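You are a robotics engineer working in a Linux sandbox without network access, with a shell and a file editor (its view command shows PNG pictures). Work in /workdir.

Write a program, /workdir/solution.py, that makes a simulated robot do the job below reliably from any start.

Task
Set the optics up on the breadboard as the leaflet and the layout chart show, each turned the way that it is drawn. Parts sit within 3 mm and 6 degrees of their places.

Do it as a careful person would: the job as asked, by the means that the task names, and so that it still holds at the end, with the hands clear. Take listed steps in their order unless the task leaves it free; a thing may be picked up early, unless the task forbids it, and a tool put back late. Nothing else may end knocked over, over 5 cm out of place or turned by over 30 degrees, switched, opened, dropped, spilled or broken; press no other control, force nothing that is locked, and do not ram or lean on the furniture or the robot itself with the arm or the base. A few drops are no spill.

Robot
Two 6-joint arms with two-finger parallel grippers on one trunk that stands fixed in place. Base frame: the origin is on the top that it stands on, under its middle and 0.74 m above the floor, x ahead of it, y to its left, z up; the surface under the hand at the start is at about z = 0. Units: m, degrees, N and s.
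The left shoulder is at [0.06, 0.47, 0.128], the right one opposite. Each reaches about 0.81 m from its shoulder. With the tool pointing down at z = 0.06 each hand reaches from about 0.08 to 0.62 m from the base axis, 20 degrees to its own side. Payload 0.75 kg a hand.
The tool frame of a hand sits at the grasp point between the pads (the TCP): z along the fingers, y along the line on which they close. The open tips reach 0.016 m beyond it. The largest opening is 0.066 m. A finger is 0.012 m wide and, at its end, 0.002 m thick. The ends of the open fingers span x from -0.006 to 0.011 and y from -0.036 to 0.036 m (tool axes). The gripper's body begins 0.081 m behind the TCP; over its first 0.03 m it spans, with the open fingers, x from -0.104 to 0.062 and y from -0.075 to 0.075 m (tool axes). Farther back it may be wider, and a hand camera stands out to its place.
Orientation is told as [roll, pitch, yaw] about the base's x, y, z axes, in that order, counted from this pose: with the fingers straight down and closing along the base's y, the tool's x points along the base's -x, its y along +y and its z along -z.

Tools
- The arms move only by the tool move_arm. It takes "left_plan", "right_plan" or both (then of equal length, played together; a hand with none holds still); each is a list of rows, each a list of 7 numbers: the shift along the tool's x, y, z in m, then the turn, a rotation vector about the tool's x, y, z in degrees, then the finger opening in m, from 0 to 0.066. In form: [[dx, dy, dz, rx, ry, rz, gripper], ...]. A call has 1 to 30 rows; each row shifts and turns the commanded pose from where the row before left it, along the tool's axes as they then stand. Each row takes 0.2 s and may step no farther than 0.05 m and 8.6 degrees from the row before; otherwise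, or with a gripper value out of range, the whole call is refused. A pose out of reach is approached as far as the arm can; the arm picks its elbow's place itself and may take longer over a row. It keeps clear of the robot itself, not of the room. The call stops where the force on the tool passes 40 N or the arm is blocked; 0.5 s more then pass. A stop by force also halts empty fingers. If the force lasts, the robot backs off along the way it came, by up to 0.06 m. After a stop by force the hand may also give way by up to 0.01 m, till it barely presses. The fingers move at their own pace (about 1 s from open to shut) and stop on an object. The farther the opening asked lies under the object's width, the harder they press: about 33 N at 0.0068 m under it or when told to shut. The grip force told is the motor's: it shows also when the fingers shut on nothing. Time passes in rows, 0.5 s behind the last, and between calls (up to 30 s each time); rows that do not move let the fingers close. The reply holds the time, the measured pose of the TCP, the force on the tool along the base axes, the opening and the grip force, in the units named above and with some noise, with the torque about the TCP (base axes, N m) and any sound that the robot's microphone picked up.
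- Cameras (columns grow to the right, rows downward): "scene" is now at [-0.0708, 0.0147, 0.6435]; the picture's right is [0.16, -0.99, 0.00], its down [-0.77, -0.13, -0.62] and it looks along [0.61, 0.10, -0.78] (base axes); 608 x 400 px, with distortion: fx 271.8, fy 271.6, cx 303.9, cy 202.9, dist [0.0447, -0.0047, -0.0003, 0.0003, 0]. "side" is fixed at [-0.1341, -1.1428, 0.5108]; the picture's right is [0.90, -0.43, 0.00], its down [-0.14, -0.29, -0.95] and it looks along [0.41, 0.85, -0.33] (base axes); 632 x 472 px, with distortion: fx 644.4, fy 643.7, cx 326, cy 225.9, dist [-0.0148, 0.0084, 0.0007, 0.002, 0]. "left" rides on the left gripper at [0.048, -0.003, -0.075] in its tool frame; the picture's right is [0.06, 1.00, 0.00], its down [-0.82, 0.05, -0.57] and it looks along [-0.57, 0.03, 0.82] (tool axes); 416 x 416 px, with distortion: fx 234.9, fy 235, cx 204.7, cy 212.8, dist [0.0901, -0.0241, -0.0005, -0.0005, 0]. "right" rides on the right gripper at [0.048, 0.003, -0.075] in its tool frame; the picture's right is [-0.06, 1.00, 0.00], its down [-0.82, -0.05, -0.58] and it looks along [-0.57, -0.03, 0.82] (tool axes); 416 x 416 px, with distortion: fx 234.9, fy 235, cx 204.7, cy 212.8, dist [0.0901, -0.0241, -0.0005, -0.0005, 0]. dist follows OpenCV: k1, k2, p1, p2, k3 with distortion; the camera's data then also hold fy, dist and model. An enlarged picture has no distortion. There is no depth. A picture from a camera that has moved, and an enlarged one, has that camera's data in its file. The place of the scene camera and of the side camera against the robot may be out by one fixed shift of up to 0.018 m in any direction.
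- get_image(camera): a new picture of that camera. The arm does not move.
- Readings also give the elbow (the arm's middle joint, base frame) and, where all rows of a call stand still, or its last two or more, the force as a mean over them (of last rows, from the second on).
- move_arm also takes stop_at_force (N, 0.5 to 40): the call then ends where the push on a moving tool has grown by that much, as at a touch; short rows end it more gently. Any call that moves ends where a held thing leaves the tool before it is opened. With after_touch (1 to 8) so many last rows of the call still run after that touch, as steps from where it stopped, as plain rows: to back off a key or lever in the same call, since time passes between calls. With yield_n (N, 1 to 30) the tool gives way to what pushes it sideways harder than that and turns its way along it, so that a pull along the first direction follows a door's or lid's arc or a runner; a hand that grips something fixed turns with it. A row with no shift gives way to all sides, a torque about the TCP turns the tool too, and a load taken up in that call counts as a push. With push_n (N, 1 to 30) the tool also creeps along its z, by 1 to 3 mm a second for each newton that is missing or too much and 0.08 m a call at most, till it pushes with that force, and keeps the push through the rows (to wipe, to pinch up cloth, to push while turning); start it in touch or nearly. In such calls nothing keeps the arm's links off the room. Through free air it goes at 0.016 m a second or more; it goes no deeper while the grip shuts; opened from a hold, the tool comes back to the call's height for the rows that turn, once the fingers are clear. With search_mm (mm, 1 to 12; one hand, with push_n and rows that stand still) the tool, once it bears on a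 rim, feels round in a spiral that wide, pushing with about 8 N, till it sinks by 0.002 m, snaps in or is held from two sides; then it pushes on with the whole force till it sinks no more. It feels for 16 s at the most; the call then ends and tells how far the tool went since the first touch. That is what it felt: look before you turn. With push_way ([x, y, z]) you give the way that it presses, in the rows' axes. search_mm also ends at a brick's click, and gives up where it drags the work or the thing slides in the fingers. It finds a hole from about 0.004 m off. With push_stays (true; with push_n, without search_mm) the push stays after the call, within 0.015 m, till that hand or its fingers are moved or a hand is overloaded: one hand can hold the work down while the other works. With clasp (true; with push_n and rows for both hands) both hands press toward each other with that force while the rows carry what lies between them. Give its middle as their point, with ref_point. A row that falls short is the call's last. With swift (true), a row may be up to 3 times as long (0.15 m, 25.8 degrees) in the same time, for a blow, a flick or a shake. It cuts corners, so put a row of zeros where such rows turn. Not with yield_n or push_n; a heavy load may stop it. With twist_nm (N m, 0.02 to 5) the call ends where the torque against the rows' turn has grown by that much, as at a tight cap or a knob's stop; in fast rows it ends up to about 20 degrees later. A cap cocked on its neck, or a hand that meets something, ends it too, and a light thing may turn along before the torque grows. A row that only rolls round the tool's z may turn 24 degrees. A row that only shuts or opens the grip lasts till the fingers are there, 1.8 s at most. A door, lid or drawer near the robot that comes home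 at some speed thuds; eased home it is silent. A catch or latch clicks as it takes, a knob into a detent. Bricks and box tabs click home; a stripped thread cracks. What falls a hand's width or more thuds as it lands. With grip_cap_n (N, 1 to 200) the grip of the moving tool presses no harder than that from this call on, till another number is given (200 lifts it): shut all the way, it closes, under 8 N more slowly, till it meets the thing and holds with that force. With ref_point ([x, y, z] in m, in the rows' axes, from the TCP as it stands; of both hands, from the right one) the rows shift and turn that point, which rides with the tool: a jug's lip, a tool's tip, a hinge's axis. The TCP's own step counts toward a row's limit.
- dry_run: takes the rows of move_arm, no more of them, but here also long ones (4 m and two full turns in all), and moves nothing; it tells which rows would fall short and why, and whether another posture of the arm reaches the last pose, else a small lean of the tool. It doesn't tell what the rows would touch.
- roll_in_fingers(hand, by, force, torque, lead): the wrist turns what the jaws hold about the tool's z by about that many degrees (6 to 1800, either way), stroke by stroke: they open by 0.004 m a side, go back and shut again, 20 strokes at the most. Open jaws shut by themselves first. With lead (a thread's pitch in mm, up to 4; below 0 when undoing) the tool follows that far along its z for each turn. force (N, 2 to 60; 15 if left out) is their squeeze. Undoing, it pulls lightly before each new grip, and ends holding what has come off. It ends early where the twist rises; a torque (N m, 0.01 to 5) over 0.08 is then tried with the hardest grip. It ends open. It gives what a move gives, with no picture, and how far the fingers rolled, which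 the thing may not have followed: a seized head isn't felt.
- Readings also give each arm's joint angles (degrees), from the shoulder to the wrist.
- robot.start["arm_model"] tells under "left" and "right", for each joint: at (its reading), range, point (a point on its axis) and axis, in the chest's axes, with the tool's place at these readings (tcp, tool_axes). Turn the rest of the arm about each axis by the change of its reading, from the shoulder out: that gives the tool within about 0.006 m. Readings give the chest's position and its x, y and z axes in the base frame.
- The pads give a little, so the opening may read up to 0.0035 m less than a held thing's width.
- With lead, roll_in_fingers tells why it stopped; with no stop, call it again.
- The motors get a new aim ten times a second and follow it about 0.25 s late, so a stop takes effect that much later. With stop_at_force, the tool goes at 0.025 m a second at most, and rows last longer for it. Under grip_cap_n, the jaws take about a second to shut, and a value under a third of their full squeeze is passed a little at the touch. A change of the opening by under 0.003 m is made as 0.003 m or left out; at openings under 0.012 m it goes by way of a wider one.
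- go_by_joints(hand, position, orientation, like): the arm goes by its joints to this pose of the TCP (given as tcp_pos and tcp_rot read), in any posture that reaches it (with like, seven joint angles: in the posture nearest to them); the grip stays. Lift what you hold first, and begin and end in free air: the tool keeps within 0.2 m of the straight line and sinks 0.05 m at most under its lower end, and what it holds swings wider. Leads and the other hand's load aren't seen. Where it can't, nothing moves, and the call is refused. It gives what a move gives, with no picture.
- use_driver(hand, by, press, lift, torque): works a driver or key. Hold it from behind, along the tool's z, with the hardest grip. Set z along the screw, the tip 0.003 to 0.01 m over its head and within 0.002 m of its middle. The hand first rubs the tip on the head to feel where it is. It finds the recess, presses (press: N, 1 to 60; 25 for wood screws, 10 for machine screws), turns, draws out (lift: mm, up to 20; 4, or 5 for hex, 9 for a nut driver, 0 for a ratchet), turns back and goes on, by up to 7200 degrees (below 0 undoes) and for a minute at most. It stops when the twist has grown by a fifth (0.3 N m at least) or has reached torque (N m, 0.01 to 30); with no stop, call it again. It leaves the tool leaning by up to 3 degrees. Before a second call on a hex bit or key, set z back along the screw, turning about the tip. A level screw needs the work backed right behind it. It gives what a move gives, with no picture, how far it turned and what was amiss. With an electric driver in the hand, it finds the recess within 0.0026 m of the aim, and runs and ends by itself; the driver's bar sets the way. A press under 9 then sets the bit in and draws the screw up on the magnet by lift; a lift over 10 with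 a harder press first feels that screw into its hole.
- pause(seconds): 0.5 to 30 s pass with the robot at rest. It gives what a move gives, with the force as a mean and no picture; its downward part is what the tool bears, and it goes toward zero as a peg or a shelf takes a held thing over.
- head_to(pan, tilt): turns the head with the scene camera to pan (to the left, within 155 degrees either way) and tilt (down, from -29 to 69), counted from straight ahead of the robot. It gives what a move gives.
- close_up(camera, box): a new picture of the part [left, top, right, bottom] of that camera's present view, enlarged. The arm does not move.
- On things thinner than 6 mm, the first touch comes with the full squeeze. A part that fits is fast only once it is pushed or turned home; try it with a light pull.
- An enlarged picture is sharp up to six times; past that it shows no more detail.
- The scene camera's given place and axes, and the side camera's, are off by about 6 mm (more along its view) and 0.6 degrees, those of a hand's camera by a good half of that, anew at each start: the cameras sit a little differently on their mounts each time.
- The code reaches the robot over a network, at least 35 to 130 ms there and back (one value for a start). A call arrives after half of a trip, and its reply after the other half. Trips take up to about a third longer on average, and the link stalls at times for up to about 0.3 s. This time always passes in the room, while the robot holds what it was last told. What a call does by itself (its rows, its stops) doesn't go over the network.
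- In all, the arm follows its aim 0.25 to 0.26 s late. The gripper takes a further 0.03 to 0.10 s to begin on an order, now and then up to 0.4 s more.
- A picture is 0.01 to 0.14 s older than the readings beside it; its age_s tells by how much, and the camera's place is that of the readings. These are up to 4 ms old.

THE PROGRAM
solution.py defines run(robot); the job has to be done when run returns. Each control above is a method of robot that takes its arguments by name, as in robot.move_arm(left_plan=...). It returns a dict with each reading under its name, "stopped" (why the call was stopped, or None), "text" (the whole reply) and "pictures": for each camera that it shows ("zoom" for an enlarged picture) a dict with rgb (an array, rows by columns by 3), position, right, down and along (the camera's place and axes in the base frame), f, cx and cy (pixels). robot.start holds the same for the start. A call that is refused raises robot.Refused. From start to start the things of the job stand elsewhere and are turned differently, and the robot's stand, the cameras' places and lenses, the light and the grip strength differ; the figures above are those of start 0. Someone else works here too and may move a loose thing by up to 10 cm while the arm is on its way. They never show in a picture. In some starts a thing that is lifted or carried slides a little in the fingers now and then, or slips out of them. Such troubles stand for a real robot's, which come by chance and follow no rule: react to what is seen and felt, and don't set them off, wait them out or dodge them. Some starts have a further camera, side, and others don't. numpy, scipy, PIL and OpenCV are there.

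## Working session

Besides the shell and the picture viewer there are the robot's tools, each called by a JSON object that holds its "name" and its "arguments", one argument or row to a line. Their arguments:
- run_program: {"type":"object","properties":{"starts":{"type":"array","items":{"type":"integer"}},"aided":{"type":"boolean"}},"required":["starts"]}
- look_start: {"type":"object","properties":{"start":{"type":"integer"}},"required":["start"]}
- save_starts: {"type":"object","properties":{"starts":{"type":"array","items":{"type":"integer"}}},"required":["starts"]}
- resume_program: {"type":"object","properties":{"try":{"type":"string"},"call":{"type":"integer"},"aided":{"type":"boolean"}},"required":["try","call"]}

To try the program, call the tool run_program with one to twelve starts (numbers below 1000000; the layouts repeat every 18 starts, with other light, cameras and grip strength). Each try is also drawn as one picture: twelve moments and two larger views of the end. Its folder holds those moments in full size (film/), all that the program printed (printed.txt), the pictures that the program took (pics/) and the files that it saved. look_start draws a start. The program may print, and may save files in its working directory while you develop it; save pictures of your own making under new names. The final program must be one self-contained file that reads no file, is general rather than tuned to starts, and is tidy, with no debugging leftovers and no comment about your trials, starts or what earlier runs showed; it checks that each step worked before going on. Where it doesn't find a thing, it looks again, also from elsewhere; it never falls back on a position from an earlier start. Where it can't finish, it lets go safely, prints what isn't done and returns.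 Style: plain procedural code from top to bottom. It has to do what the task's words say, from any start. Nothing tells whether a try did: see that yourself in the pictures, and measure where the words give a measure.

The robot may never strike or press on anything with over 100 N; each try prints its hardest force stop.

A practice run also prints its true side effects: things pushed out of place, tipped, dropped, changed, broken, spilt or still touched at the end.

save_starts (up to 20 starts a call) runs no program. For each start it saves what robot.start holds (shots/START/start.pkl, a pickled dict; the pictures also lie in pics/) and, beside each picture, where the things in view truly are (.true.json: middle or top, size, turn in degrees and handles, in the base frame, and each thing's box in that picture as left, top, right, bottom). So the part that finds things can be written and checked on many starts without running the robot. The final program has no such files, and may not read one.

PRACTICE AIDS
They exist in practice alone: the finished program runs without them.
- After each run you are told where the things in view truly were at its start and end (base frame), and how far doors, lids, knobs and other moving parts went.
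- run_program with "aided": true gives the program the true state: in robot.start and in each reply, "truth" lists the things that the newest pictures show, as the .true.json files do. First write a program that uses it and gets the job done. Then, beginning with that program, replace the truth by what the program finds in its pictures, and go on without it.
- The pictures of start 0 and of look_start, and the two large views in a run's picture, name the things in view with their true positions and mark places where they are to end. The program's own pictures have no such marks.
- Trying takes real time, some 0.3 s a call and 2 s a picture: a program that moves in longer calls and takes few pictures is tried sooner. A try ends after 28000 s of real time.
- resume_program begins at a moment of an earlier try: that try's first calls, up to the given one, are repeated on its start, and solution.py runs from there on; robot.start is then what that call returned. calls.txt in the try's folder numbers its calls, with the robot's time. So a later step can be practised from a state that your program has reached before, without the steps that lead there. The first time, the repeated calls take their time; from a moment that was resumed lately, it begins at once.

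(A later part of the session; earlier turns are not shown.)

```bash
cd /workdir/src; cat e_vision.py f_calibrate.py
```

```text
from d_arm import *


# --------------------------------------------------------------------------------------------------- views

def view_of(picture):
    axes = Rotation.from_matrix(np.stack([picture['right'], picture['down'], picture['along']], 1)).as_matrix()
    return dict(rgb=picture['rgb'], T=pose(axes, picture['position']), k=picture.get('dist', (0, 0))[:2],
                f=np.array([picture['f'], picture.get('fy', picture['f'])]),
                c=np.array([picture['cx'], picture['cy']]), screens=[])


def eye_of(view):
    return view['T'][:3, 3]


def pixels(view, points):
    """Where points in the camera's frame show in the picture."""
    xy = points[..., :2] / np.maximum(points[..., 2:], 0.001)
    if view['k'][0]:
        r2 = np.minimum((xy * xy).sum(-1, keepdims=True), 2.5)
        xy = xy * (1 + view['k'][0] * r2 + view['k'][1] * r2 * r2)
    return xy * view['f'] + view['c']


def project(view, points):
    return pixels(view, carry(inverse(view['T']), points))


def inside(view, uv, margin=2):
    rows, columns = view['rgb'].shape[:2]
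    return ((uv > margin) & (uv < (columns - 1 - margin, rows - 1 - margin))).all(-1)


def sample(image, uv):
    uv = uv.astype('f4')
    return cv2.remap(image, uv[..., 0], uv[..., 1], cv2.INTER_LINEAR, borderMode=cv2.BORDER_REPLICATE)


def pixels_per_metre(view, point):
    return view['f'][0] / max(0.01, carry(inverse(view['T']), point)[2])


def take_picture(rig, camera, window=None):
    robot = rig['robot']
    reply = robot.get_image(camera=camera) if window is None else robot.close_up(camera=camera, box=window)
    return dict(view_of(next(iter(reply['pictures'].values()))), camera=camera)


def window_round(lens, point, radius):
    """The part of a camera's picture that shows a ball of this radius round the point."""
    rows, columns = lens['rgb'].shape[:2]
    half = np.clip(radius * pixels_per_metre(lens, point), rows / 12, rows / 2) * np.array([columns / rows, 1])
    middle = np.clip(project(lens, point), half, (columns, rows) - half)
    return [*(middle - half).tolist(), *(middle + half).tolist()]


def scene_view(rig, point=None, radius=0.0):
    """A picture from the scene camera, enlarged round the point if one is given."""
    view = take_picture(rig, 'scene', None if point is None else window_round(rig['lens'], point, radius))
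    return dict(view, T=rig['scene fix'] @ view['T'])


def fingers_at(tool, width):
    return [body(hand + ' finger', tool @ shift(y=side * width / 2)) for hand, side in HANDS.items()]


def posed(arm, view):
    """A hand camera's view with the pose that the arm's calibration gives it."""
    tool = tool_at(arm, view['q'])
    view.update(tool=tool, T=tool @ arm['mount'], screens=fingers_at(tool, view['width']))
    return view


def hand_view(rig, arm, point=None, radius=0.0):
    """A picture from a hand camera, once the arm is at rest, enlarged round the point if one is given."""
    note(rig, rig['robot'].pause(seconds=0.5))
    lens = dict(arm['lens'], T=tool_at(arm, arm['q']) @ arm['mount'])
    view = take_picture(rig, arm['hand'], None if point is None else window_round(lens, point, radius))
    arm['q'] = backward(inverse(shoulder(arm['hand'])) @ view['T'] @ inverse(arm['given mount']))
    return posed(arm, dict(view, q=arm['q'], width=arm['width']))


def redraw(views, axes, f, corner, size):
    """The views, which share one eye, as a single undistorted picture with other axes, focal length and bounds."""
    new = dict(T=pose(axes, eye_of(views[0])), f=np.array([f, f]), c=-np.asarray(corner, float), k=(0, 0),
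               screens=views[0]['screens'], camera=views[0]['camera'], rgb=np.zeros((size[1], size[0], 3), 'u1'))
    u, v = np.meshgrid(np.arange(size[0], dtype='f4'), np.arange(size[1], dtype='f4'))
    rays = np.stack([(u + corner[0]) / f, (v + corner[1]) / f, 1 + 0 * u], -1).astype('f4')
    depth = np.zeros(u.shape, 'f4')
    for view in views:
        rows, columns = view['rgb'].shape[:2]
        turned = (axes.T @ view['T'][:3, :3]).astype('f4')
        shown = inside(view, pixels(view, rays[::16, ::16] @ turned), -60)
        if not shown.any():
            continue
        area = tuple(slice(max(0, 16 * k.min() - 16), 16 * k.max() + 17) for k in np.nonzero(shown))
        uv = pixels(view, rays[area] @ turned)
        inward = np.minimum(uv, (columns - 1, rows - 1) - uv).min(-1)
        blur = 0.4 * view['f'][0] / f
        source = cv2.GaussianBlur(view['rgb'], (0, 0), blur) if blur > 0.6 else view['rgb']
        better = inward > depth[area]
        new['rgb'][area][better], depth[area][better] = sample(source, uv)[better], inward[better]
    return dict(new, covered=depth > 0)


def from_above(views, low, high, scale):
    """The views redrawn as a map of the table between two corners, with so many pixels to the metre."""
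    eye = eye_of(views[0])
    corner, size = (eye[:2] - high)[::-1] * scale, ((np.array(high) - low)[::-1] * scale).astype(int)
    return redraw(views, np.array([[0, -1, 0], [-1, 0, 0], [0, 0, -1.0]]), scale * eye[2], corner, size)


def cut_out(view, point, radius, scale):
    """The surroundings of a point in a view, redrawn with so many pixels to the metre."""
    way, half = point - eye_of(view), int(radius * scale)
    return redraw([view], heading(way)[:3, :3], scale * length(way), (-half, -half), (2 * half, 2 * half))


# --------------------------------------------------------------------------------- fitting models to edges

def facing_edges(model, eye):
    """The edge points that make an outline or a crease toward an eye in the model's frame."""
    edges = model['edges']
    rays = unit(eye - edges['at'])
    left, right = (edges['left'] * rays).sum(1), (edges['right'] * rays).sum(1)
    return np.flatnonzero((left * right < 0) | (edges['sharp'] & (left > 0.1) & (right > 0.1)))


def in_sight(view, points, things):
    """Which points the view shows, with the things and the robot's fingers in the way."""
    seen, eye = inside(view, project(view, points)), eye_of(view)
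    rays = unit(points - eye)
    for thing in [*view['screens'], *things]:
        toward = middle_of(thing) - eye
        k = np.flatnonzero(seen & (toward @ toward - (rays @ toward) ** 2 < thing['model']['radius'] ** 2))
        if len(k):
            back = inverse(thing['T'])
            seen[k] = ~shadowed(thing['model'], carry(back, points[k]), carry(back, eye))
    return seen


def visible_edges(thing, view, others):
    edges = thing['model']['edges']
    k = facing_edges(thing['model'], carry(inverse(thing['T']), eye_of(view)))
    return k[in_sight(view, carry(thing['T'], edges['at'][k] + edges['lift'][k]), [thing, *others])]


def edge_normals(view, points, ways):
    """Pixels and normals, in the picture, of edges that are given in the camera's frame."""
    uv = pixels(view, points)
    along = unit(pixels(view, points + ways * 1e-4) - uv)
    return uv, along[..., ::-1] * (-1, 1)


def edge_pixels(thing, k, view):
    """Pixels and normals, in the picture, of a thing's edge points k."""
    edges, M = thing['model']['edges'], inverse(view['T']) @ thing['T']
    return edge_normals(view, carry(M, edges['at'][k]), edges['way'][k] @ M[:3, :3].T)


def slopes(view):
    """The picture's gradients, on a scale that treats dark and bright things more alike."""
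    if 'slopes' not in view:
        soft = cv2.GaussianBlur(np.sqrt(view['rgb'].astype('f4') + 8) * 16, (0, 0), 0.8)
        view['slopes'] = cv2.Sobel(soft, -1, 1, 0, scale=1 / 8), cv2.Sobel(soft, -1, 0, 1, scale=1 / 8)
    return view['slopes']


def edge_strength(gx, gy, nx, ny):
    """The gradient across an edge with this normal, and how surely it is such an edge."""
    across = np.sqrt(((gx * nx + gy * ny) ** 2).mean(-1))
    surplus = (across - np.sqrt(((gy * nx - gx * ny) ** 2).mean(-1))).clip(0)
    return across, surplus ** 2 / (surplus ** 2 + 2.5 ** 2)


def find_edges(view, uv, normal, reach):
    """How far along each normal the picture has its likeliest edge, and how sure that is."""
    offsets = np.arange(-np.ceil(reach) - 1, np.ceil(reach) + 1.1)
    line = uv[:, None] + offsets[:, None] * normal[:, None]
    gx, gy = [sample(slope, line) for slope in slopes(view)]
    across, sure = edge_strength(gx, gy, normal[:, :1, None], normal[:, 1:, None])
    middle = across[:, 1:-1]
    sure = sure[:, 1:-1] * ((middle >= across[:, :-2]) & (middle > across[:, 2:]))
    best = (sure * np.sqrt(middle) * np.exp(-(offsets[1:-1] / reach) ** 2)).argmax(1)
    rows = np.arange(len(uv))
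    a, b, c = across[rows, best], across[rows, best + 1], across[rows, best + 2]
    return offsets[best + 1] + (0.5 * (a - c) / np.minimum(a + c - 2 * b, -1e-6)).clip(-0.5, 0.5), sure[rows, best]


def edge_terms(thing, k, view, reach):
    """For the edge points k: how a small motion of the thing moves them, how far they miss, and their weights."""
    edges, M = thing['model']['edges'], inverse(view['T']) @ thing['T']
    points, (uv, normal) = carry(M, edges['at'][k]), edge_pixels(thing, k, view)
    miss, sure = find_edges(view, uv, normal, reach)
    pull = np.stack([((pixels(view, points + M[:3, i] * 1e-5) - uv) * normal).sum(1) * 1e5 for i in range(3)], 1)
    return np.c_[pull, np.cross(edges['at'][k], pull)], miss, sure, edges['weight'][k] / 3


def fit(thing, views, others, reaches, prior=None):
    """Moves a thing till its edges lie on those in the views, searching so many pixels in each round.

    The prior is a pose and the inverse covariance of a small motion from it. The result tells what share of the
    visible edges was found, and how firmly they fix the pose.
    """
    thing = dict(thing, share=0.0, firmness=np.zeros((6, 6)))
    anchor, stiffness = prior or (thing['T'], np.diag([1e3] * 3 + [1.0] * 3))
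    for count, reach in enumerate(reaches):
        if count % 3 == 0:
            shown = [(visible_edges(thing, view, others), view) for view in views]
        terms = [edge_terms(thing, k, view, reach) for k, view in shown if len(k) > 4]
        if not terms:
            break
        J, miss, sure, weight = map(np.concatenate, zip(*terms))
        step, home = np.zeros(6), stiffness @ gap(thing['T'], anchor)
        for _ in range(4):
            trust = sure * weight / (1 + ((miss - J @ step) / max(reach / 2, 0.7)) ** 2) ** 2
            firmness = (J.T * trust) @ J
            step = np.linalg.solve(firmness + stiffness, J.T @ (trust * miss) + home)
        found = sure * (np.abs(miss - J @ step) < 1)
        thing.update(T=thing['T'] @ nudge(step), share=np.average(found, weights=weight), firmness=firmness)
    return thing
from e_vision import *


# --------------------------------------------------------------- finding the board and calibrating the arms

# Likely sizes of an arm's errors: joint offsets, the camera's mount, the base's place, and flex under load.
ERROR_SIZES = np.r_[np.radians([0.7, 0.7, 0.7, 3, 3, 3]), [0.004] * 3, np.radians([0.4] * 3), 0.015, 0.015, 0.001,
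                    np.radians([0.15, 0.15, 1]), np.radians([0.01, 0.1, 0.2, 0.3, 0.4, 0.01])]
# Poses of the left hand from which it looks at the board: place, turn and lean. The right hand's are mirrored.
BOARD_LOOKS = [(-0.1, 0.13, 0.22, -50, 0), (-0.03, 0.2, 0.19, -140, 15), (0, 0.1, 0.2, 170, 25),
               (-0.08, 0.02, 0.19, -100, -15), (-0.06, 0.12, 0.2, 0, 30), (0, 0.05, 0.2, 60, 10),
               (-0.06, 0.25, 0.2, -20, -5), (-0.14, 0.05, 0.19, 10, 0)]


def new_rig(robot):
    """All that the program knows about the robot and the room."""
    start = robot.start
    rig = {'robot': robot, 'arms': {}, 'parts': [], 'fixtures': [], 'scene fix': np.eye(4), 'white': {},
           'tries': Counter(), 'busy': [(0, 0)]}
    for hand in HANDS:
        lens = view_of(start['pictures'][hand])
        axes = Rotation.from_matrix(np.transpose(start['arm_model'][hand]['tool_axes'])).as_matrix()
        mount = inverse(pose(axes, start[hand + '_tcp_pos'])) @ lens['T']
        rig['arms'][hand] = {'hand': hand, 'lens': lens, 'given mount': mount, 'given base': shoulder(hand),
                             'opening': WIDEST, 'held': None, 'parked': True, 'attempt': None, 'failures': [], 'jams': 0}
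        set_errors(rig['arms'][hand], np.zeros(len(ERROR_SIZES)))
    note(rig, start)
    return rig


def set_errors(arm, errors):
    offset, mount, base, flex = np.split(errors * ERROR_SIZES, 4)
    arm.update(errors=errors, offset=offset, mount=arm['given mount'] @ nudge(mount),
               base=arm['given base'] @ nudge(base), flex=flex)


def board_marks():
    """Points on the board's red lines, white labels and black holes."""
    marks = {'red': [], 'white': [], 'black': []}
    for piece in model_of('bench')['pieces']:
        if piece['facing'] is not None and piece['paint'] in marks:
            size = np.ptp(piece['points'], axis=0)
            along = spread(max(0, size.max() / 2 - 0.005), 0.008)[:, None] * (size == size.max())
            marks[piece['paint']].append(piece['points'].mean(0) + along)
    return {paint: np.concatenate(points).astype('f4') for paint, points in marks.items()}


def board_likeness(view, poses, scale):
    """How well the board's marks match the picture, for each pose of the board; scale is in pixels per metre."""
    rgb = view['rgb'].astype('f4')
    grey = rgb.mean(2)
    red = ((rgb[..., 0] - rgb[..., 1:].max(2)) / (rgb[..., 0] + 20) * 3).clip(0, 1)
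    light = cv2.GaussianBlur(grey, (0, 0), scale * 0.0015) / (cv2.GaussianBlur(grey, (0, 0), scale * 0.012) + 5)
    cues = dict(red=cv2.dilate(red, np.ones((3, 3))), white=(3 * light - 3).clip(-1, 1),
                black=(3 - 3 * light).clip(-0.3, 1))
    marks, scores = board_marks(), []
    for some in np.array_split((inverse(view['T']) @ poses).astype('f4'), len(poses) // 2000 + 1):
        uv = {paint: pixels(view, carry(some, points)) for paint, points in marks.items()}
        scores.append(sum((sample(cues[paint], uv[paint]) * inside(view, uv[paint])).sum(1) for paint in marks))
    return np.concatenate(scores)


def find_board(rig):
    """Finds the board with the scene camera, and makes its frame the frame of everything."""
    rig['lens'] = view = scene_view(rig)
    x, y, facing = lattice(np.arange(0.2, 0.46, 0.005), np.arange(-0.14, 0.18, 0.005), spread(16, 2)).T
    guesses = shift(x, y) @ turn('z', facing)
    board = fit(body('bench', guesses[board_likeness(view, guesses, 400).argmax()]), [view], [], (3, 2, 2, 1.5))
    views = [scene_view(rig, carry(board['T'], np.array([0, y, 0.02])), 0.17) for y in (-0.22, 0, 0.22)]
    board = fit(board, views, [], (5, 3, 2, 2, 1.5))
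    if board['share'] < 0.2:
        raise Mishap('the breadboard is not in sight')
    T = board['T']
    rig['scene fix'] = inverse(T)
    rig['lens'] = dict(view, T=inverse(T) @ view['T'])
    base = inverse(shift(*T[:2, 3]) @ turn('z', np.degrees(np.arctan2(T[1, 0], T[0, 0]))))
    rig['fixtures'] = [body('bench', np.eye(4)), body('mast', base)]
    for hand, arm in rig['arms'].items():
        arm['given base'] = base @ shoulder(hand)
        set_errors(arm, arm['errors'])
        rig['fixtures'].append(body('arm base', arm['base'] @ shift(z=-0.128)))


def sighting(view, board):
    """The camera pose that a fit of the board gives, with weights for how well each direction is known."""
    T = inverse(board['T']) @ view['T']
    about_eye = np.eye(6)
    about_eye[:3, 3:] = np.cross(np.eye(3), T[:3, 3])
    doubt = (np.linalg.inv(board['firmness'] + np.eye(6)) * 1.5 ** 2
             + about_eye @ np.diag([0.0002] * 3 + [0.001] * 3) ** 2 @ about_eye.T)
    return view['q'], inverse(T), np.linalg.inv(np.linalg.cholesky(doubt))


def fit_arm(arm, sightings):
    """Finds the arm's errors that explain the sightings best."""
    q, seen, weights = map(np.array, zip(*sightings))

    def misses(errors):
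        set_errors(arm, errors)
        miss = gap(np.eye(4), tool_at(arm, q) @ arm['mount'] @ seen)
        return np.r_[np.einsum('nij,nj->ni', weights, miss).ravel(), errors]

    set_errors(arm, least_squares(misses, arm['errors'], loss='soft_l1', f_scale=2).x)


def search_board(view, doubt):
    """Fits the board in a view whose direction may be off by so many degrees."""
    turns = lattice(spread(doubt, 0.75), spread(doubt, 0.75), spread(0.6 * doubt, 0.15 * doubt))
    guesses = view['T'] @ pose(Rotation.from_rotvec(turns, degrees=True).as_matrix()) @ inverse(view['T'])
    scores, fits = board_likeness(view, guesses, 1200), []
    for _ in range(3):
        best = scores.argmax()
        scores[np.abs(turns - turns[best])[:, :2].max(1) < 2] = -np.inf
        fits.append(fit(body('bench', guesses[best]), [view], [], (6, 4, 3)))
    return fit(max(fits, key=lambda board: board['share']), [view], [], (2, 1.5, 1.5))


def calibrate(rig, arm):
    """Looks at the board from several sides to learn where the hand truly is. Returns the views."""
    side, views, sightings = HANDS[arm['hand']], [], []
    for x, y, z, facing, lean in BOARD_LOOKS:
        q = joints_for(arm, shift(x, side * y, z) @ turn('z', side * facing) @ DOWN @ turn('y', lean))
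        if not reachable(q) or arm_room(rig, arm, q[None])[0] < 0.025:
            continue
        travel(rig, arm, q)
        views.append(hand_view(rig, arm))
        board = search_board(views[-1], 10 if len(sightings) < 3 else 4)
        if board['share'] > 0.25:
            sightings.append(sighting(views[-1], board))
            fit_arm(arm, sightings)
    boards = [fit(body('bench', np.eye(4)), [posed(arm, view)], [], (4, 2, 1.5)) for view in views]
    sightings = [sighting(view, board) for view, board in zip(views, boards) if board['share'] > 0.25]
    if len(sightings) < 4:
        raise Mishap(f"the {arm['hand']} hand's camera does not see the board")
    fit_arm(arm, sightings)
    return [posed(arm, view) for view in views]


def fold_arms(rig):
    for arm in rig['arms'].values():
        go_by_joints(rig, arm, backward(shift(z=0.03) @ forward(arm['q'])))
        follow(rig, arm, [parked(arm)])
    note(rig, rig['robot'].head_to(pan=0, tilt=60))


def table_views(rig):
    """Enlarged scene pictures that together cover the table."""
    lens, views = rig['lens'], []
    rows, columns = lens['rgb'].shape[:2]
    x, y, z = lattice(np.arange(-0.04, 0.68, 0.02), spread(0.66, 0.02), (0, 0.09)).T
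    uv = project(lens, carry(rig['fixtures'][1]['T'], np.c_[x, y, z]))
    size = np.array([columns, rows]) / 4.6
    for corner in lattice(np.linspace(0, columns - size[0], 5),
                          np.linspace(max(0, uv[:, 1].min()), min(rows, uv[:, 1].max()) - size[1], 4)):
        if ((uv > corner) & (uv < corner + size)).all(1).sum() > 10:
            view = take_picture(rig, 'scene', [*corner.tolist(), *(corner + size).tolist()])
            views.append(dict(view, T=rig['scene fix'] @ view['T']))
    return views


def look_at(rig, point, earlier=(), radius=0.075):
    """Brings a hand camera over the point, from another side than the earlier views had, and takes a picture."""
    way, roll = directions(120), np.arange(0, 360, 30)
    way = way[way[:, 2] > 0.65]
    novelty = np.min([length(way - unit(eye_of(view) - point)) for view in earlier] + [np.full(len(way), 0.6)], 0)
    probes = point + 0.015 * directions(14) + (0, 0, 0.005)
    things = [thing for thing in surroundings(rig) if length(middle_of(thing) - point) > 0.03]
    choices = []
    for away, toll in ((0.24, 0), (0.32, 1)):
        cameras = shift(*(point + away * way).T) @ heading(-way)
        open_view = [in_sight(dict(rig['lens'], T=T), probes, things).mean() for T in cameras]
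        cameras = stack(cameras[:, None] @ turn('z', roll) @ turn('x', -8))
        merit = np.repeat(4 * novelty + 3 * np.array(open_view) + way[:, 2] - toll, len(roll))
        for hand, arm in rig['arms'].items():
            q = joints_for(arm, cameras @ inverse(arm['mount']))
            k = np.flatnonzero(reachable(q))
            room, height = arm_room(rig, arm, q[k])
            effort = 0.3 * np.abs(q - arm['q']).max(1) + arm['parked']
            choices += [(merit[i] - effort[i], hand, tuple(q[i])) for i in k[(room > 0.025) & (height > 0.115)]]
    if not choices:
        return None
    _, hand, q = max(choices)
    park(rig, other_arm(rig, hand))
    travel(rig, rig['arms'][hand], np.array(q))
    return hand_view(rig, rig['arms'][hand], point, radius)


def other_arm(rig, hand):
    return rig['arms']['left' if hand == 'right' else 'right']
```

```bash
cd /workdir/src; cat g_find.py h_survey.py
```

```text
from f_calibrate import *


# ---------------------------------------------------------------------------------------- finding the parts

# Paints against the board's white labels: hue (degrees), saturation, brightness (logarithm), each with its
# spread, and how much a match tells.
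PAINTS = {
    'red': (2, 4, 0.7, 0.12, -0.6, 0.35, 1), 'orange': (22, 3.5, 0.74, 0.1, -0.3, 0.3, 1),
    'brass': (38, 3.5, 0.55, 0.1, -0.55, 0.35, 1), 'yellow': (45, 3.5, 0.69, 0.11, -0.35, 0.35, 1),
    'green': (141, 12, 0.48, 0.13, -0.9, 0.35, 1), 'blue': (226, 5, 0.66, 0.09, -0.55, 0.3, 1),
    'purple': (267, 6, 0.5, 0.1, -0.65, 0.4, 1), 'brown': (18, 6, 0.46, 0.08, -0.95, 0.35, 1),
    'black': (0, 999, 0.15, 0.3, -2.7, 0.6, 0.5), 'white': (0, 999, 0.06, 0.08, -0.05, 0.17, 0.5),
    'grey': (0, 999, 0.06, 0.05, -0.95, 0.22, 0.5), 'steel': (0, 999, 0.1, 0.15, -0.85, 0.22, 0.25),
    'bright': (0, 999, 0.1, 0.3, -0.55, 0.35, 1.25),
}
SLANTS = 8
TEMPLATE_WAYS = directions(300)


def white_level(views):
    """The colour that a camera gives to the board's white labels."""
    points = model_of('bench')['skin']['at'][model_of('bench')['skin']['paint'] == 'white']
    colours = np.concatenate([sample(view['rgb'], project(view, points)[None])[0][inside(view, project(view, points))]
                              for view in views]).astype(float)
    return np.median(colours[colours.sum(1) >= np.percentile(colours.sum(1), 60)], axis=0)


def hues(rgb, white):
    """Hue, saturation and the logarithm of brightness."""
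    hsv = cv2.cvtColor(((rgb + 4.0) / (white + 4.0)).astype('f4'), cv2.COLOR_RGB2HSV)
    return hsv[..., 0], hsv[..., 1], np.log(hsv[..., 2])


def paint_match(colours, paint):
    """From 0 to 1: how much the colours look like the paint."""
    if paint not in PAINTS:
        return np.zeros(colours[0].shape, 'f4')
    hue, hue_spread, saturation, saturation_spread, brightness, brightness_spread, _ = PAINTS[paint]
    off = ((((colours[0] - hue + 180) % 360 - 180) / hue_spread) ** 2
           + ((colours[1] - saturation) / saturation_spread) ** 2
           + ((colours[2] - brightness) / brightness_spread) ** 2)
    return 1 / (1 + (off / 5) ** 3)


def local_mean(image, sigma):
    small = cv2.resize(image, None, fx=0.25, fy=0.25, interpolation=cv2.INTER_AREA)
    return cv2.resize(cv2.GaussianBlur(small, (0, 0), sigma / 4), image.shape[::-1])


def silhouette(view, things, paint):
    """Where the view shows the pieces of the things that have this paint."""
    mask = np.zeros(view['rgb'].shape[:2], 'u1')
    for thing in things:
        for piece in thing['model']['pieces']:
            if piece['paint'] == paint:
                corners = project(view, carry(thing['T'], piece['points'])).round().clip(-9999, 9999).astype('i4')
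                cv2.fillConvexPoly(mask, cv2.convexHull(corners), 1)
    return mask


def slant_of(normals):
    return np.round(np.arctan2(normals[..., 1], normals[..., 0]) / np.pi * SLANTS).astype(int) % SLANTS


def evidence(rig, view, known):
    """Maps of the edges of each slant, and of each paint, that the known things don't account for.

    The view has one pixel to the millimetre; the maps have half of that.
    """
    gx, gy = slopes(view)
    explained = np.zeros((SLANTS, *gx.shape[:2]), 'u1')
    for thing in known:
        uv, normal = edge_pixels(thing, visible_edges(thing, view, []), view)
        explained[slant_of(normal), uv[:, 1].round().astype(int), uv[:, 0].round().astype(int)] = 1
    colours = hues(cv2.blur(view['rgb'], (2, 2)), rig['white'][view['camera']])
    square, paint_maps, blank = np.ones((3, 3)), [], ~view['covered']
    for paint in PAINTS:
        match = paint_match(colours, paint)
        if paint != 'steel':
            used = silhouette(view, known, paint)
            same = cv2.morphologyEx((match > 0.15).astype('u1'), cv2.MORPH_CLOSE, np.ones((5, 5))) & used
            blank |= cv2.erode(same, square) > 0
            match *= 1 - 0.8 * cv2.dilate(used, square)
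        paint_maps.append(PAINTS[paint][-1] * (match - local_mean(match, 30) - 0.3 * (1 - match)))
    edge_maps = []
    for slant, angle in enumerate(np.arange(SLANTS) * np.pi / SLANTS):
        across, sure = edge_strength(gx, gy, float(np.cos(angle)), float(np.sin(angle)))
        ridge = across > 1.04 * cv2.blur(across, (5, 5))
        used = cv2.dilate(explained[[slant - 1, slant, (slant + 1) % SLANTS]].max(0), square)
        there = cv2.GaussianBlur(cv2.dilate(sure * ridge * (1 - used) * ~blank, square), (0, 0), 0.7)
        chance = local_mean(there, 8).clip(0.15, 0.65)
        edge_maps.append(0.5 * (there * np.log(0.7 / chance) + (1 - there) * (1 - used) * np.log(0.3 / (1 - chance))))
    maps = np.stack([*edge_maps, *paint_maps, 0 * match]) * ~blank
    return dict(view, f=view['f'] / 2, c=view['c'] / 2, maps=(maps[:, ::2, ::2] * 100).astype('i1'))


@lru_cache(None)
def templates_of(kind):
    """For each direction of view: some edge points, mostly of the outline, and some painted points, with weights."""
    model, rows = model_of(kind), []
    edges, skin = model['edges'], model['skin']
    layer = np.array([SLANTS + [*PAINTS, paint].index(paint) for paint in skin['paint']])
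    for way in TEMPLATE_WAYS:
        eye = model['centre'] + 0.6 * way
        k, facing = facing_edges(model, eye), skin['normal'] @ way
        j = np.flatnonzero(facing > 0.1)
        hidden = shadowed(model, np.r_[edges['at'][k] + edges['lift'][k], skin['at'][j] + MM * way], eye)
        k, j = k[~hidden[:len(k)]], j[~hidden[len(k):]]
        across, behind = np.cross(edges['way'][k], way), eye + 1.3 * (edges['at'][k] - eye)
        covered = [shadowed(model, behind + side * 0.002 * unit(across), eye) for side in (1, -1)]
        span = np.cumsum(edges['weight'][k] * length(across) * np.where(covered[0] & covered[1], 0.3, 1))
        area = np.cumsum(skin['weight'] * facing[j])
        k = k[np.searchsorted(span, (np.arange(56) + 0.5) / 56 * span[-1])]
        j = j[np.searchsorted(area, (np.arange(28) + 0.5) / 28 * area[-1])]
        rows.append((edges['at'][k], edges['way'][k], span[-1] / 56, skin['at'][j], layer[j], area[-1] / 28))
    return [np.array(column) for column in zip(*rows)]


def scan(chart, kind, poses, reach):
    """Slides each pose level over the evidence, by up to so many cells. Returns the best scores and their poses."""
    centre, M = model_of(kind)['centre'], inverse(chart['T']) @ poses
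    way = ((inverse(M)[:, :3, 3] - centre) @ TEMPLATE_WAYS.T).argmax(1)
    edge_at, edge_way, edge_weight, skin_at, layer, skin_weight = [column[way] for column in templates_of(kind)]
    uv, normal = edge_normals(chart, carry(M, edge_at), edge_way @ np.swapaxes(M[:, :3, :3], 1, 2))
    uv = np.concatenate([uv, pixels(chart, carry(M, skin_at))], 1).round().astype(int) - reach
    layer, side, split = np.c_[slant_of(normal), layer], 2 * reach + 1, normal.shape[1]
    windows = np.lib.stride_tricks.sliding_window_view(chart['maps'], (side, side), (1, 2))
    u, v = uv[..., 0].clip(0, windows.shape[2] - 1), uv[..., 1].clip(0, windows.shape[1] - 1)
    scores, slides = np.zeros(len(poses)), np.zeros((len(poses), 2))
    for i in range(len(poses)):
        values = windows[layer[i], v[i], u[i]]
        total = (values[:split].sum(0, dtype='i2') * np.float32(edge_weight[i])
                 + values[split:].sum(0, dtype='i2') * np.float32(skin_weight[i] / 6))
        best = total.argmax()
        scores[i], slides[i] = total.flat[best] / 100, (best % side - reach, best // side - reach)
    middles = carry(poses, centre)
    rays = np.c_[(project(chart, middles) + slides - chart['c']) / chart['f'], np.ones(len(poses))]
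    rays = rays @ chart['T'][:3, :3].T
    moved = eye_of(chart) + rays * ((middles - eye_of(chart)) / rays)[:, 2:]
    return scores, shift(*(moved - middles).T) @ poses


def mismatch(kind, poses, T):
    """How far a part at each of the poses is from looking like the part at T."""
    probes = model_of(kind)['centre'] + 0.02 * np.r_[np.eye(3), -np.eye(3)]
    return np.min([length(carry(poses, probes) - carry(twin, probes)).max(-1) for twin in twins(kind, T)], axis=0)


def best_distinct(kind, scores, poses, count, apart=0.012):
    """The best-scoring poses that differ from one another."""
    scores, chosen = scores.copy(), []
    while len(chosen) < count and np.isfinite(scores).any():
        chosen.append(scores.argmax())
        scores[mismatch(kind, poses, poses[chosen[-1]]) < apart] = -np.inf
    return chosen


def grounded(kind, T, eye):
    """The part slid along the line of sight till it rests on the bench."""
    ray = unit(carry(T, model_of(kind)['centre']) - eye)
    slides = np.arange(-0.04, 0.03, 0.001)
    poses = shift(*(slides[:, None] * ray / -ray[2]).T) @ T
    points = carry(poses, outline_of(kind))
    room = np.minimum(distance(model_of('bench'), points) + MM, points[..., 2] - plate_height(points)).min(1)
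    return poses[(-5 * room.clip(None, 0) - slides).argmin()]


def near(T, place=0.003, lean=4.0, facing=6.0, height=None):
    """A prior for a fit: the thing is at T, give or take so many metres and degrees."""
    doubt = np.r_[place, place, height or place, np.radians([lean, lean, facing])]
    axes = np.kron(np.eye(2), T[:3, :3])
    return T, axes.T @ np.diag(4 / doubt ** 2) @ axes


def upright(T):
    return T[..., 2, 2] > 0.995


def shown_edges(thing, view, others, tolerance):
    """A thing's visible edge points, each with its place and slant in the picture, its length and whether it shows."""
    k, edges = visible_edges(thing, view, others), thing['model']['edges']
    if not len(k):
        return np.zeros((0, 3)), np.zeros((0, 4)), np.zeros(0), np.zeros(0)
    points, (uv, normal) = carry(thing['T'], edges['at'][k]), edge_pixels(thing, k, view)
    reach = max(1.0, tolerance * pixels_per_metre(view, points.mean(0)))
    miss, sure = find_edges(view, uv, normal, reach)
    lengths = edges['weight'][k] * length(np.cross(edges['way'][k] @ thing['T'][:3, :3].T, unit(points - eye_of(view))))
    slant = np.c_[normal[:, 0] ** 2 - normal[:, 1] ** 2, 2 * normal[:, 0] * normal[:, 1]]
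    return points, np.c_[uv, slant], lengths, sure * (np.abs(miss) < reach)


def paint_score(rig, thing, view, others):
    skin, ray = thing['model']['skin'], unit(carry(inverse(thing['T']), eye_of(view)) - thing['model']['centre'])
    j = np.flatnonzero(skin['normal'] @ ray > 0.2)
    j = j[in_sight(view, carry(thing['T'], skin['at'][j] + MM * ray), [thing, *others])]
    if not len(j):
        return 0.0
    rgb = sample(view['rgb'], project(view, carry(thing['T'], skin['at'][j]))[None])
    colours, area = hues(rgb, rig['white'][view['camera']]), skin['weight'] * (skin['normal'][j] @ ray)
    return min(60, sum(PAINTS[paint][-1] * (area * (skin['paint'][j] == paint)) @ (paint_match(colours, paint)[0] - 0.5)
                       for paint in PAINTS if paint in skin['paint'][j]) / 6)


def judge(rig, thing, view, others):
    """Scores a thing by the edges that show, less those that don't, and by its paint; also tells what share shows.

    Edges that the bench has anyway tell nothing, and those of the bench that it ought to hide speak against it.
    """
    if 'bench' not in view:
        view['bench'] = shown_edges(rig['fixtures'][0], view, [], 0.001)
    _, spots, lengths, shows = shown_edges(thing, view, others, 0.0005)
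    scale = pixels_per_metre(view, middle_of(thing))
    close = length(view['bench'][1][:, :2] - project(view, middle_of(thing))) < 1.2 * thing['model']['radius'] * scale
    behind, bench_spots, bench_lengths, bench_shows = [column[close] for column in view['bench']]
    units = np.repeat((1 / scale, 0.003), 2)
    same = cdist(spots * units, bench_spots * units) < 0.0018
    back, new = inverse(thing['T']), lengths * ~same.any(1)
    covered = shadowed(thing['model'], carry(back, behind), carry(back, eye_of(view))) & ~same.any(0)
    through = max(0, (bench_lengths * covered) @ (bench_shows - 0.35))
    return dict(thing, score=new @ (shows - 0.3) - through + paint_score(rig, thing, view, others),
                share=new @ shows / (new.sum() + 20))


def judge_resting(rig, thing, views, others):
    """Scores a resting part in several views; one that has tipped over needs more to speak for it."""
    verdicts = [judge(rig, thing, view, others) for view in views]
    score, share = np.mean([(verdict['score'], verdict['share']) for verdict in verdicts], axis=0)
    usual = thing['kind'] == 'mirror' or upright(thing['T'])
    return dict(thing, share=share, score=score if usual else score - 0.15 * abs(score) - 10)


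def refine(rig, thing, view, others, reach=0.004):
    """Fits a resting part in one view, and scores it."""
    T = righted(thing['kind'], thing['T'])
    reaches = np.geomspace(max(2, reach * pixels_per_metre(view, middle_of(thing))), 1.5, 6)
    prior = near(T, 0.005, 0.5, 10, 0.002) if upright(T) else near(T, 0.006, 8, 10, 0.004)
    return judge_resting(rig, fit(dict(thing, T=T), [view], others, reaches, prior), [view], others)


def polish(rig, thing, view, others, rounds=12):
    """Fits again from the part turned about and from nearby poses, since parallel edges can mislead a fit."""
    random, centre = np.random.default_rng(0), shift(*thing['model']['centre'])
    sizes = (0.0015, 0.0015, 0, 0, 0, 0.07) if upright(thing['T']) else (0.0015, 0.0015, 0.0015, 0.06, 0.06, 0.1)
    steps = [turn('z', 90 if thing['kind'] == 'splitter cube' else 180)]
    for step in steps + [centre @ nudge(random.normal(0, sizes)) @ inverse(centre) for _ in range(rounds)]:
        other = refine(rig, dict(thing, T=thing['T'] @ step), view, others, 0.002)
        thing = max(thing, other, key=lambda candidate: candidate['score'])
    return thing


@lru_cache(None)
def likely_poses(kind, thorough):
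    """The ways in which a part may lie about: at rest on a flat top or, if thorough, also leaning on something."""
    ways, others = resting_ways(kind), directions(90)
    if kind in POSTED:
        ways, others = ways[ways[:, 2] > -0.5], others[np.abs(others[:, 2] + 0.1) < 0.8]
    elif kind in FOUR_SIDED:
        ways = ways[(ways[:, 2] > 0.9) | (ways[:, 0] > 0.9)]
    poses = rested(kind, np.r_[ways, others] if thorough else ways, np.arange(0, 360, 12))
    return poses[best_distinct(kind, -np.arange(len(poses), dtype=float), poses, len(poses), 0.003)]


@lru_cache(None)
def vivid_paints(kind):
    paints = list(model_of(kind)['skin']['paint'])
    return [paint for paint in PAINTS if PAINTS[paint][1] < 90 and paints.count(paint) > 60]


def promising(chart, kind, point):
    """Whether there are enough unexplained edges, and enough of the part's colour, near the point."""
    u, v = project(chart, point).astype(int)
    maps = chart['maps'][:, max(0, v - 30):v + 30, max(0, u - 30):u + 30]
    coloured = all((maps[SLANTS + [*PAINTS].index(paint)] > 15).sum() > 25 for paint in vivid_paints(kind))
    return coloured and (maps[:SLANTS] > 20).sum() > 60


def rocked(kind, T, degrees):
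    """The pose turned a little every way about the part's middle; an upright part only turns about the vertical."""
    steps = spread(degrees, degrees)
    turns = lattice((0,), (0,), spread(degrees, degrees / 2)) if upright(T) else lattice(steps, steps, steps)
    middle = shift(*carry(T, model_of(kind)['centre']))
    return middle @ pose(Rotation.from_rotvec(turns, degrees=True).as_matrix()) @ inverse(middle) @ T


def known_things(rig, but=None):
    return [rig['fixtures'][0], *known_parts(rig, but)]


def fits_in(kind, poses, things):
    """Whether a part at each of the poses stays out of the things."""
    return clearances(carry(poses, model_of(kind)['middles']), 0, things)[:, :-1].min(1, initial=FAR) > -0.001


def convincing(thing):
    """Whether a fit is good enough to be taken for a part."""
    return thing['score'] + 300 * (thing['share'] - 0.3) > 90


def stands_free(thing, others):
    """Whether a fit keeps out of the table and the other things. The bench's model lacks the holders' bores."""
    others = [other for other in others if {other['kind'], thing['kind']} != {'shield', 'vapour cell'}]
    room = clearances(carry(thing['T'], outline_of(thing['kind']))[None], 0, others)[0]
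    return (room > [-0.0105 if other['kind'] == 'bench' else -0.0035 for other in others] + [-0.006]).all()


def by_score(things):
    return sorted(things, key=lambda thing: -thing['score'])


def search(rig, view, kinds, spots, reach, thorough=False):
    """The best fits of each kind of part within reach of the spots, in a view; parts that are known are left out."""
    known, eye = known_things(rig), eye_of(view)
    shadows = np.r_[spots, eye[:2] + (spots - eye[:2]) * eye[2] / (eye[2] - 0.09)]
    chart = evidence(rig, from_above([view], shadows.min(0) - 0.11, shadows.max(0) + 0.11, 1000), known)
    found = []
    for kind in kinds:
        leads = []
        for x, y in spots:
            if promising(chart, kind, np.array([x, y, 0.035])):
                poses = shift(x, y, plate_height(np.array([x, y]))) @ likely_poses(kind, thorough or kind == 'mirror')
                scores, poses = scan(chart, kind, poses, round(reach / 0.002))
                scores[~fits_in(kind, poses, surroundings(rig)[1:])] = -np.inf
                leads += [(scores[i], poses[i]) for i in best_distinct(kind, scores, poses, max(4, 30 // len(spots)))]
        sharper = []
        for _, T in sorted(leads, key=lambda lead: -lead[0])[:120 if kind == 'mirror' else 30]:
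            scores, poses = scan(chart, kind, rocked(kind, grounded(kind, T, eye), 7), 3)
            sharper.append((scores.max(), poses[scores.argmax()]))
        if sharper:
            scores, poses = map(np.array, zip(*sharper))
            fits = by_score(refine(rig, body(kind, poses[i]), view, known)
                            for i in best_distinct(kind, scores, poses, 30 if kind == 'mirror' else 10, 0.008))
            found += [polish(rig, thing, view, known) for thing in fits[:8 if kind == 'mirror' else 2]]
    return by_score(found)


def table_spots(rig):
    """Points 64 mm apart all over the free part of the table."""
    x, y = lattice(np.arange(0, 0.68, 0.064), spread(0.64, 0.064)).T
    spots = carry(rig['fixtures'][1]['T'], np.c_[x, y, 0.02 + 0 * x])
    return spots[clearances(spots[:, None], 0, rig['fixtures'][1:])[:, :-1].min(1) > -0.012, :2]


def find_easels(rig, view):
    """Adds the two stands with the leaflet and the chart, which show as bright sheets, to the fixtures."""
    lens, base = rig['lens'], rig['fixtures'][1]['T']
    bright = cv2.GaussianBlur(np.log(lens['rgb'].min(2) + 10.0), (0, 0), 1)
    along = np.linspace(0.05, 0.95, 12)
    rim = np.r_[np.c_[0 * along, 2 * along - 1], np.c_[0 * along, 2 * along - 1],
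                np.c_[along, 0 * along + 1], np.c_[along, 0 * along - 1]]
    inward = np.repeat([(0.03, 0), (0.03, 0), (0, -0.035), (0, 0.035)], len(along), axis=0)
    inner, outer = [(rim + side * inward) @ [(0.16, 0, 0.265), (0, 0.21, 0)] for side in (1, -1)]
    x, y, facing = lattice(np.arange(0.38, 0.68, 0.006), spread(0.48, 0.008), spread(16, 2)).T
    guesses, scores = base @ shift(x, y) @ turn('z', facing), []
    for some in np.array_split(guesses, 20):
        a, b = [sample(bright, project(lens, carry(some, points))) for points in (inner, outer)]
        scores.append((a - b).clip(-0.3, 0.3).sum(1) + 0.3 * a.sum(1))
    scores = np.concatenate(scores)
    for _ in range(2):
        best = scores.argmax()
        scores[np.abs(y - y[best]) < 0.36] = -np.inf
        prior = near(guesses[best], 0.01, 0.05, 3, 0.0002)
        rig['fixtures'].append(fit(body('easel', guesses[best]), [view], rig['fixtures'][:1], (12, 8, 4, 2), prior))
from g_find import *


# ------------------------------------------------------------------------------- keeping track of the parts

def lost_kinds(rig):
    return [*dict.fromkeys(part['kind'] for part in rig['parts'] if part['T'] is None)]


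def weigh(rig, thing, views):
    """Fits a part to several views at once, and scores it."""
    known = known_things(rig)
    prior = near(thing['T'], 0.005, 0.7, 10, 0.003) if upright(thing['T']) else near(thing['T'], 0.006, 8, 10, 0.006)
    thing = judge_resting(rig, fit(thing, views, known, np.geomspace(9, 1.5, 6), prior), views, known)
    return dict(thing, score=thing['score'] - 200 * (not stands_free(thing, known)))


def beyond_doubt(fits, views):
    """Whether the best fit is good, and clearly better than every different one."""
    best = fits[0]
    rivals = [thing['score'] for thing in fits if length(middle_of(thing) - middle_of(best)) < 0.03
              and (thing['kind'] != best['kind'] or mismatch(best['kind'], thing['T'], best['T']) > 0.012)]
    seen_enough = len(views) > 1 or (upright(best['T']) and best['kind'] != 'beam dump')
    clear = best['share'] > 0.55 or best['score'] > 140
    return seen_enough and clear and best['score'] > max([70, *np.multiply(rivals, 1.15)])


def examine(rig, lead):
    """Takes a close look, from up to three sides, at what seems to be a part. A part found there becomes known."""
    point, views, fits = middle_of(lead), [], [lead]
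    while len(views) < 3:
        view = look_at(rig, point, views)
        if view is None and any(earlier['camera'] == 'scene' for earlier in views):
            break
        if view is None:
            park_both(rig)
            view = scene_view(rig, point, 0.075)
        views.append(view)
        puzzled = len(views) > 1 and not convincing(fits[0])
        kinds = lost_kinds(rig) if puzzled else [fits[0]['kind']]
        fits = fits[:5] + search(rig, view, kinds, point[None, :2], 0.024, puzzled)[:6]
        fits = by_score(weigh(rig, thing, views) for thing in fits)
        if beyond_doubt(fits, views) or (len(views) > 1 and fits[0]['share'] < 0.25):
            break
        if fits[0]['share'] > 0.3:
            point = middle_of(fits[0])
    TRACE('exam', views[-1], fits[0], known_things(rig), np.r_[middle_of(fits[0]), np.radians([len(views), fits[0]['T'][2, 2], lead['score']])])
    if convincing(fits[0]):
        part = next(part for part in rig['parts'] if part['T'] is None and part['kind'] == fits[0]['kind'])
        part.update(T=fits[0]['T'], mark=None)


def follow_leads(rig, leads, least):
    """Examines the best leads for each kind of part that is still missing."""
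    tried = []
    for lead in leads:
        kind, point = lead['kind'], middle_of(lead)
        same = [middle_of(other) for other in tried if other['kind'] == kind]
        fresh = all(length(point - other) > 0.025 for other in same + [*map(middle_of, known_parts(rig))])
        if kind in lost_kinds(rig) and fresh and lead['score'] > least and len(same) < (5 if kind == 'mirror' else 2):
            tried.append(lead)
            examine(rig, lead)


def table_map(rig):
    """The whole table as the scene camera shows it with the arms out of the way."""
    park_both(rig)
    return from_above(table_views(rig), (-0.45, -0.8), (0.5, 0.8), 1600)


def survey(rig, view):
    """Finds the parts whose places are not known: in the map of the table, and then by looking round with the hands."""
    spots = table_spots(rig)
    vivid = [kind for kind in lost_kinds(rig) if vivid_paints(kind)]
    follow_leads(rig, search(rig, view, vivid, spots, 0.032), 15)
    follow_leads(rig, search(rig, view, lost_kinds(rig), spots, 0.032), 25)
    for y, x in lattice((-0.1, 0.1, -0.32, 0.32, -0.52, 0.52), (0.1, -0.1)):
        wide = look_at(rig, np.array([x, y, 0.06]), radius=1.0) if lost_kinds(rig) else None
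        if wide is not None:
            nearby = spots[length(spots - (x, y)) < 0.17]
            follow_leads(rig, search(rig, wide, lost_kinds(rig), nearby, 0.032), 30)
    if lost_kinds(rig):
        follow_leads(rig, search(rig, view, lost_kinds(rig), spots, 0.032, True), 15)


def appearance(rig, part, views):
    """The colours of points on a part as the scene camera shows them; those out of sight are not numbers."""
    view = min(views, key=lambda view: length(project(view, middle_of(part)) - np.array(view['rgb'].shape[1::-1]) / 2))
    skin = part['model']['skin']
    ray = unit(carry(inverse(part['T']), eye_of(view)) - part['model']['centre'])
    points = carry(part['T'], skin['at'] + MM * ray)[skin['normal'] @ ray > 0.2]
    colours = np.sqrt(sample(cv2.blur(view['rgb'], (3, 3)), project(view, points)[None])[0] / rig['white']['scene'])
    colours[~in_sight(view, points, [part, *known_things(rig, part)])] = np.nan
    return colours


def review(rig):
    """Checks that every part looks as it did before, and finds again those that don't."""
    park_both(rig)
    views = [scene_view(rig, np.array([0, y, 0.03]), 0.3) for y in (-0.38, 0, 0.38)]
    doubtful = []
    for part in known_parts(rig):
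        before, part['mark'] = part['mark'], appearance(rig, part, views)
        change = [] if before is None else length(part['mark'] - before)
        if np.isfinite(change).sum() > 15 and np.nanmean(change) > 0.05: TRACE('change', part['kind'], round(np.nanmean(change), 3))
        if np.isfinite(change).sum() > 15 and np.nanmean(change) > 0.1:
            doubtful.append(part)
    for part in doubtful:
        lead, part['T'] = dict(part, score=0), None
        examine(rig, lead)
    if doubtful and lost_kinds(rig):
        raise Mishap(f'the {lost_kinds(rig)[0]} is not where it was')
```

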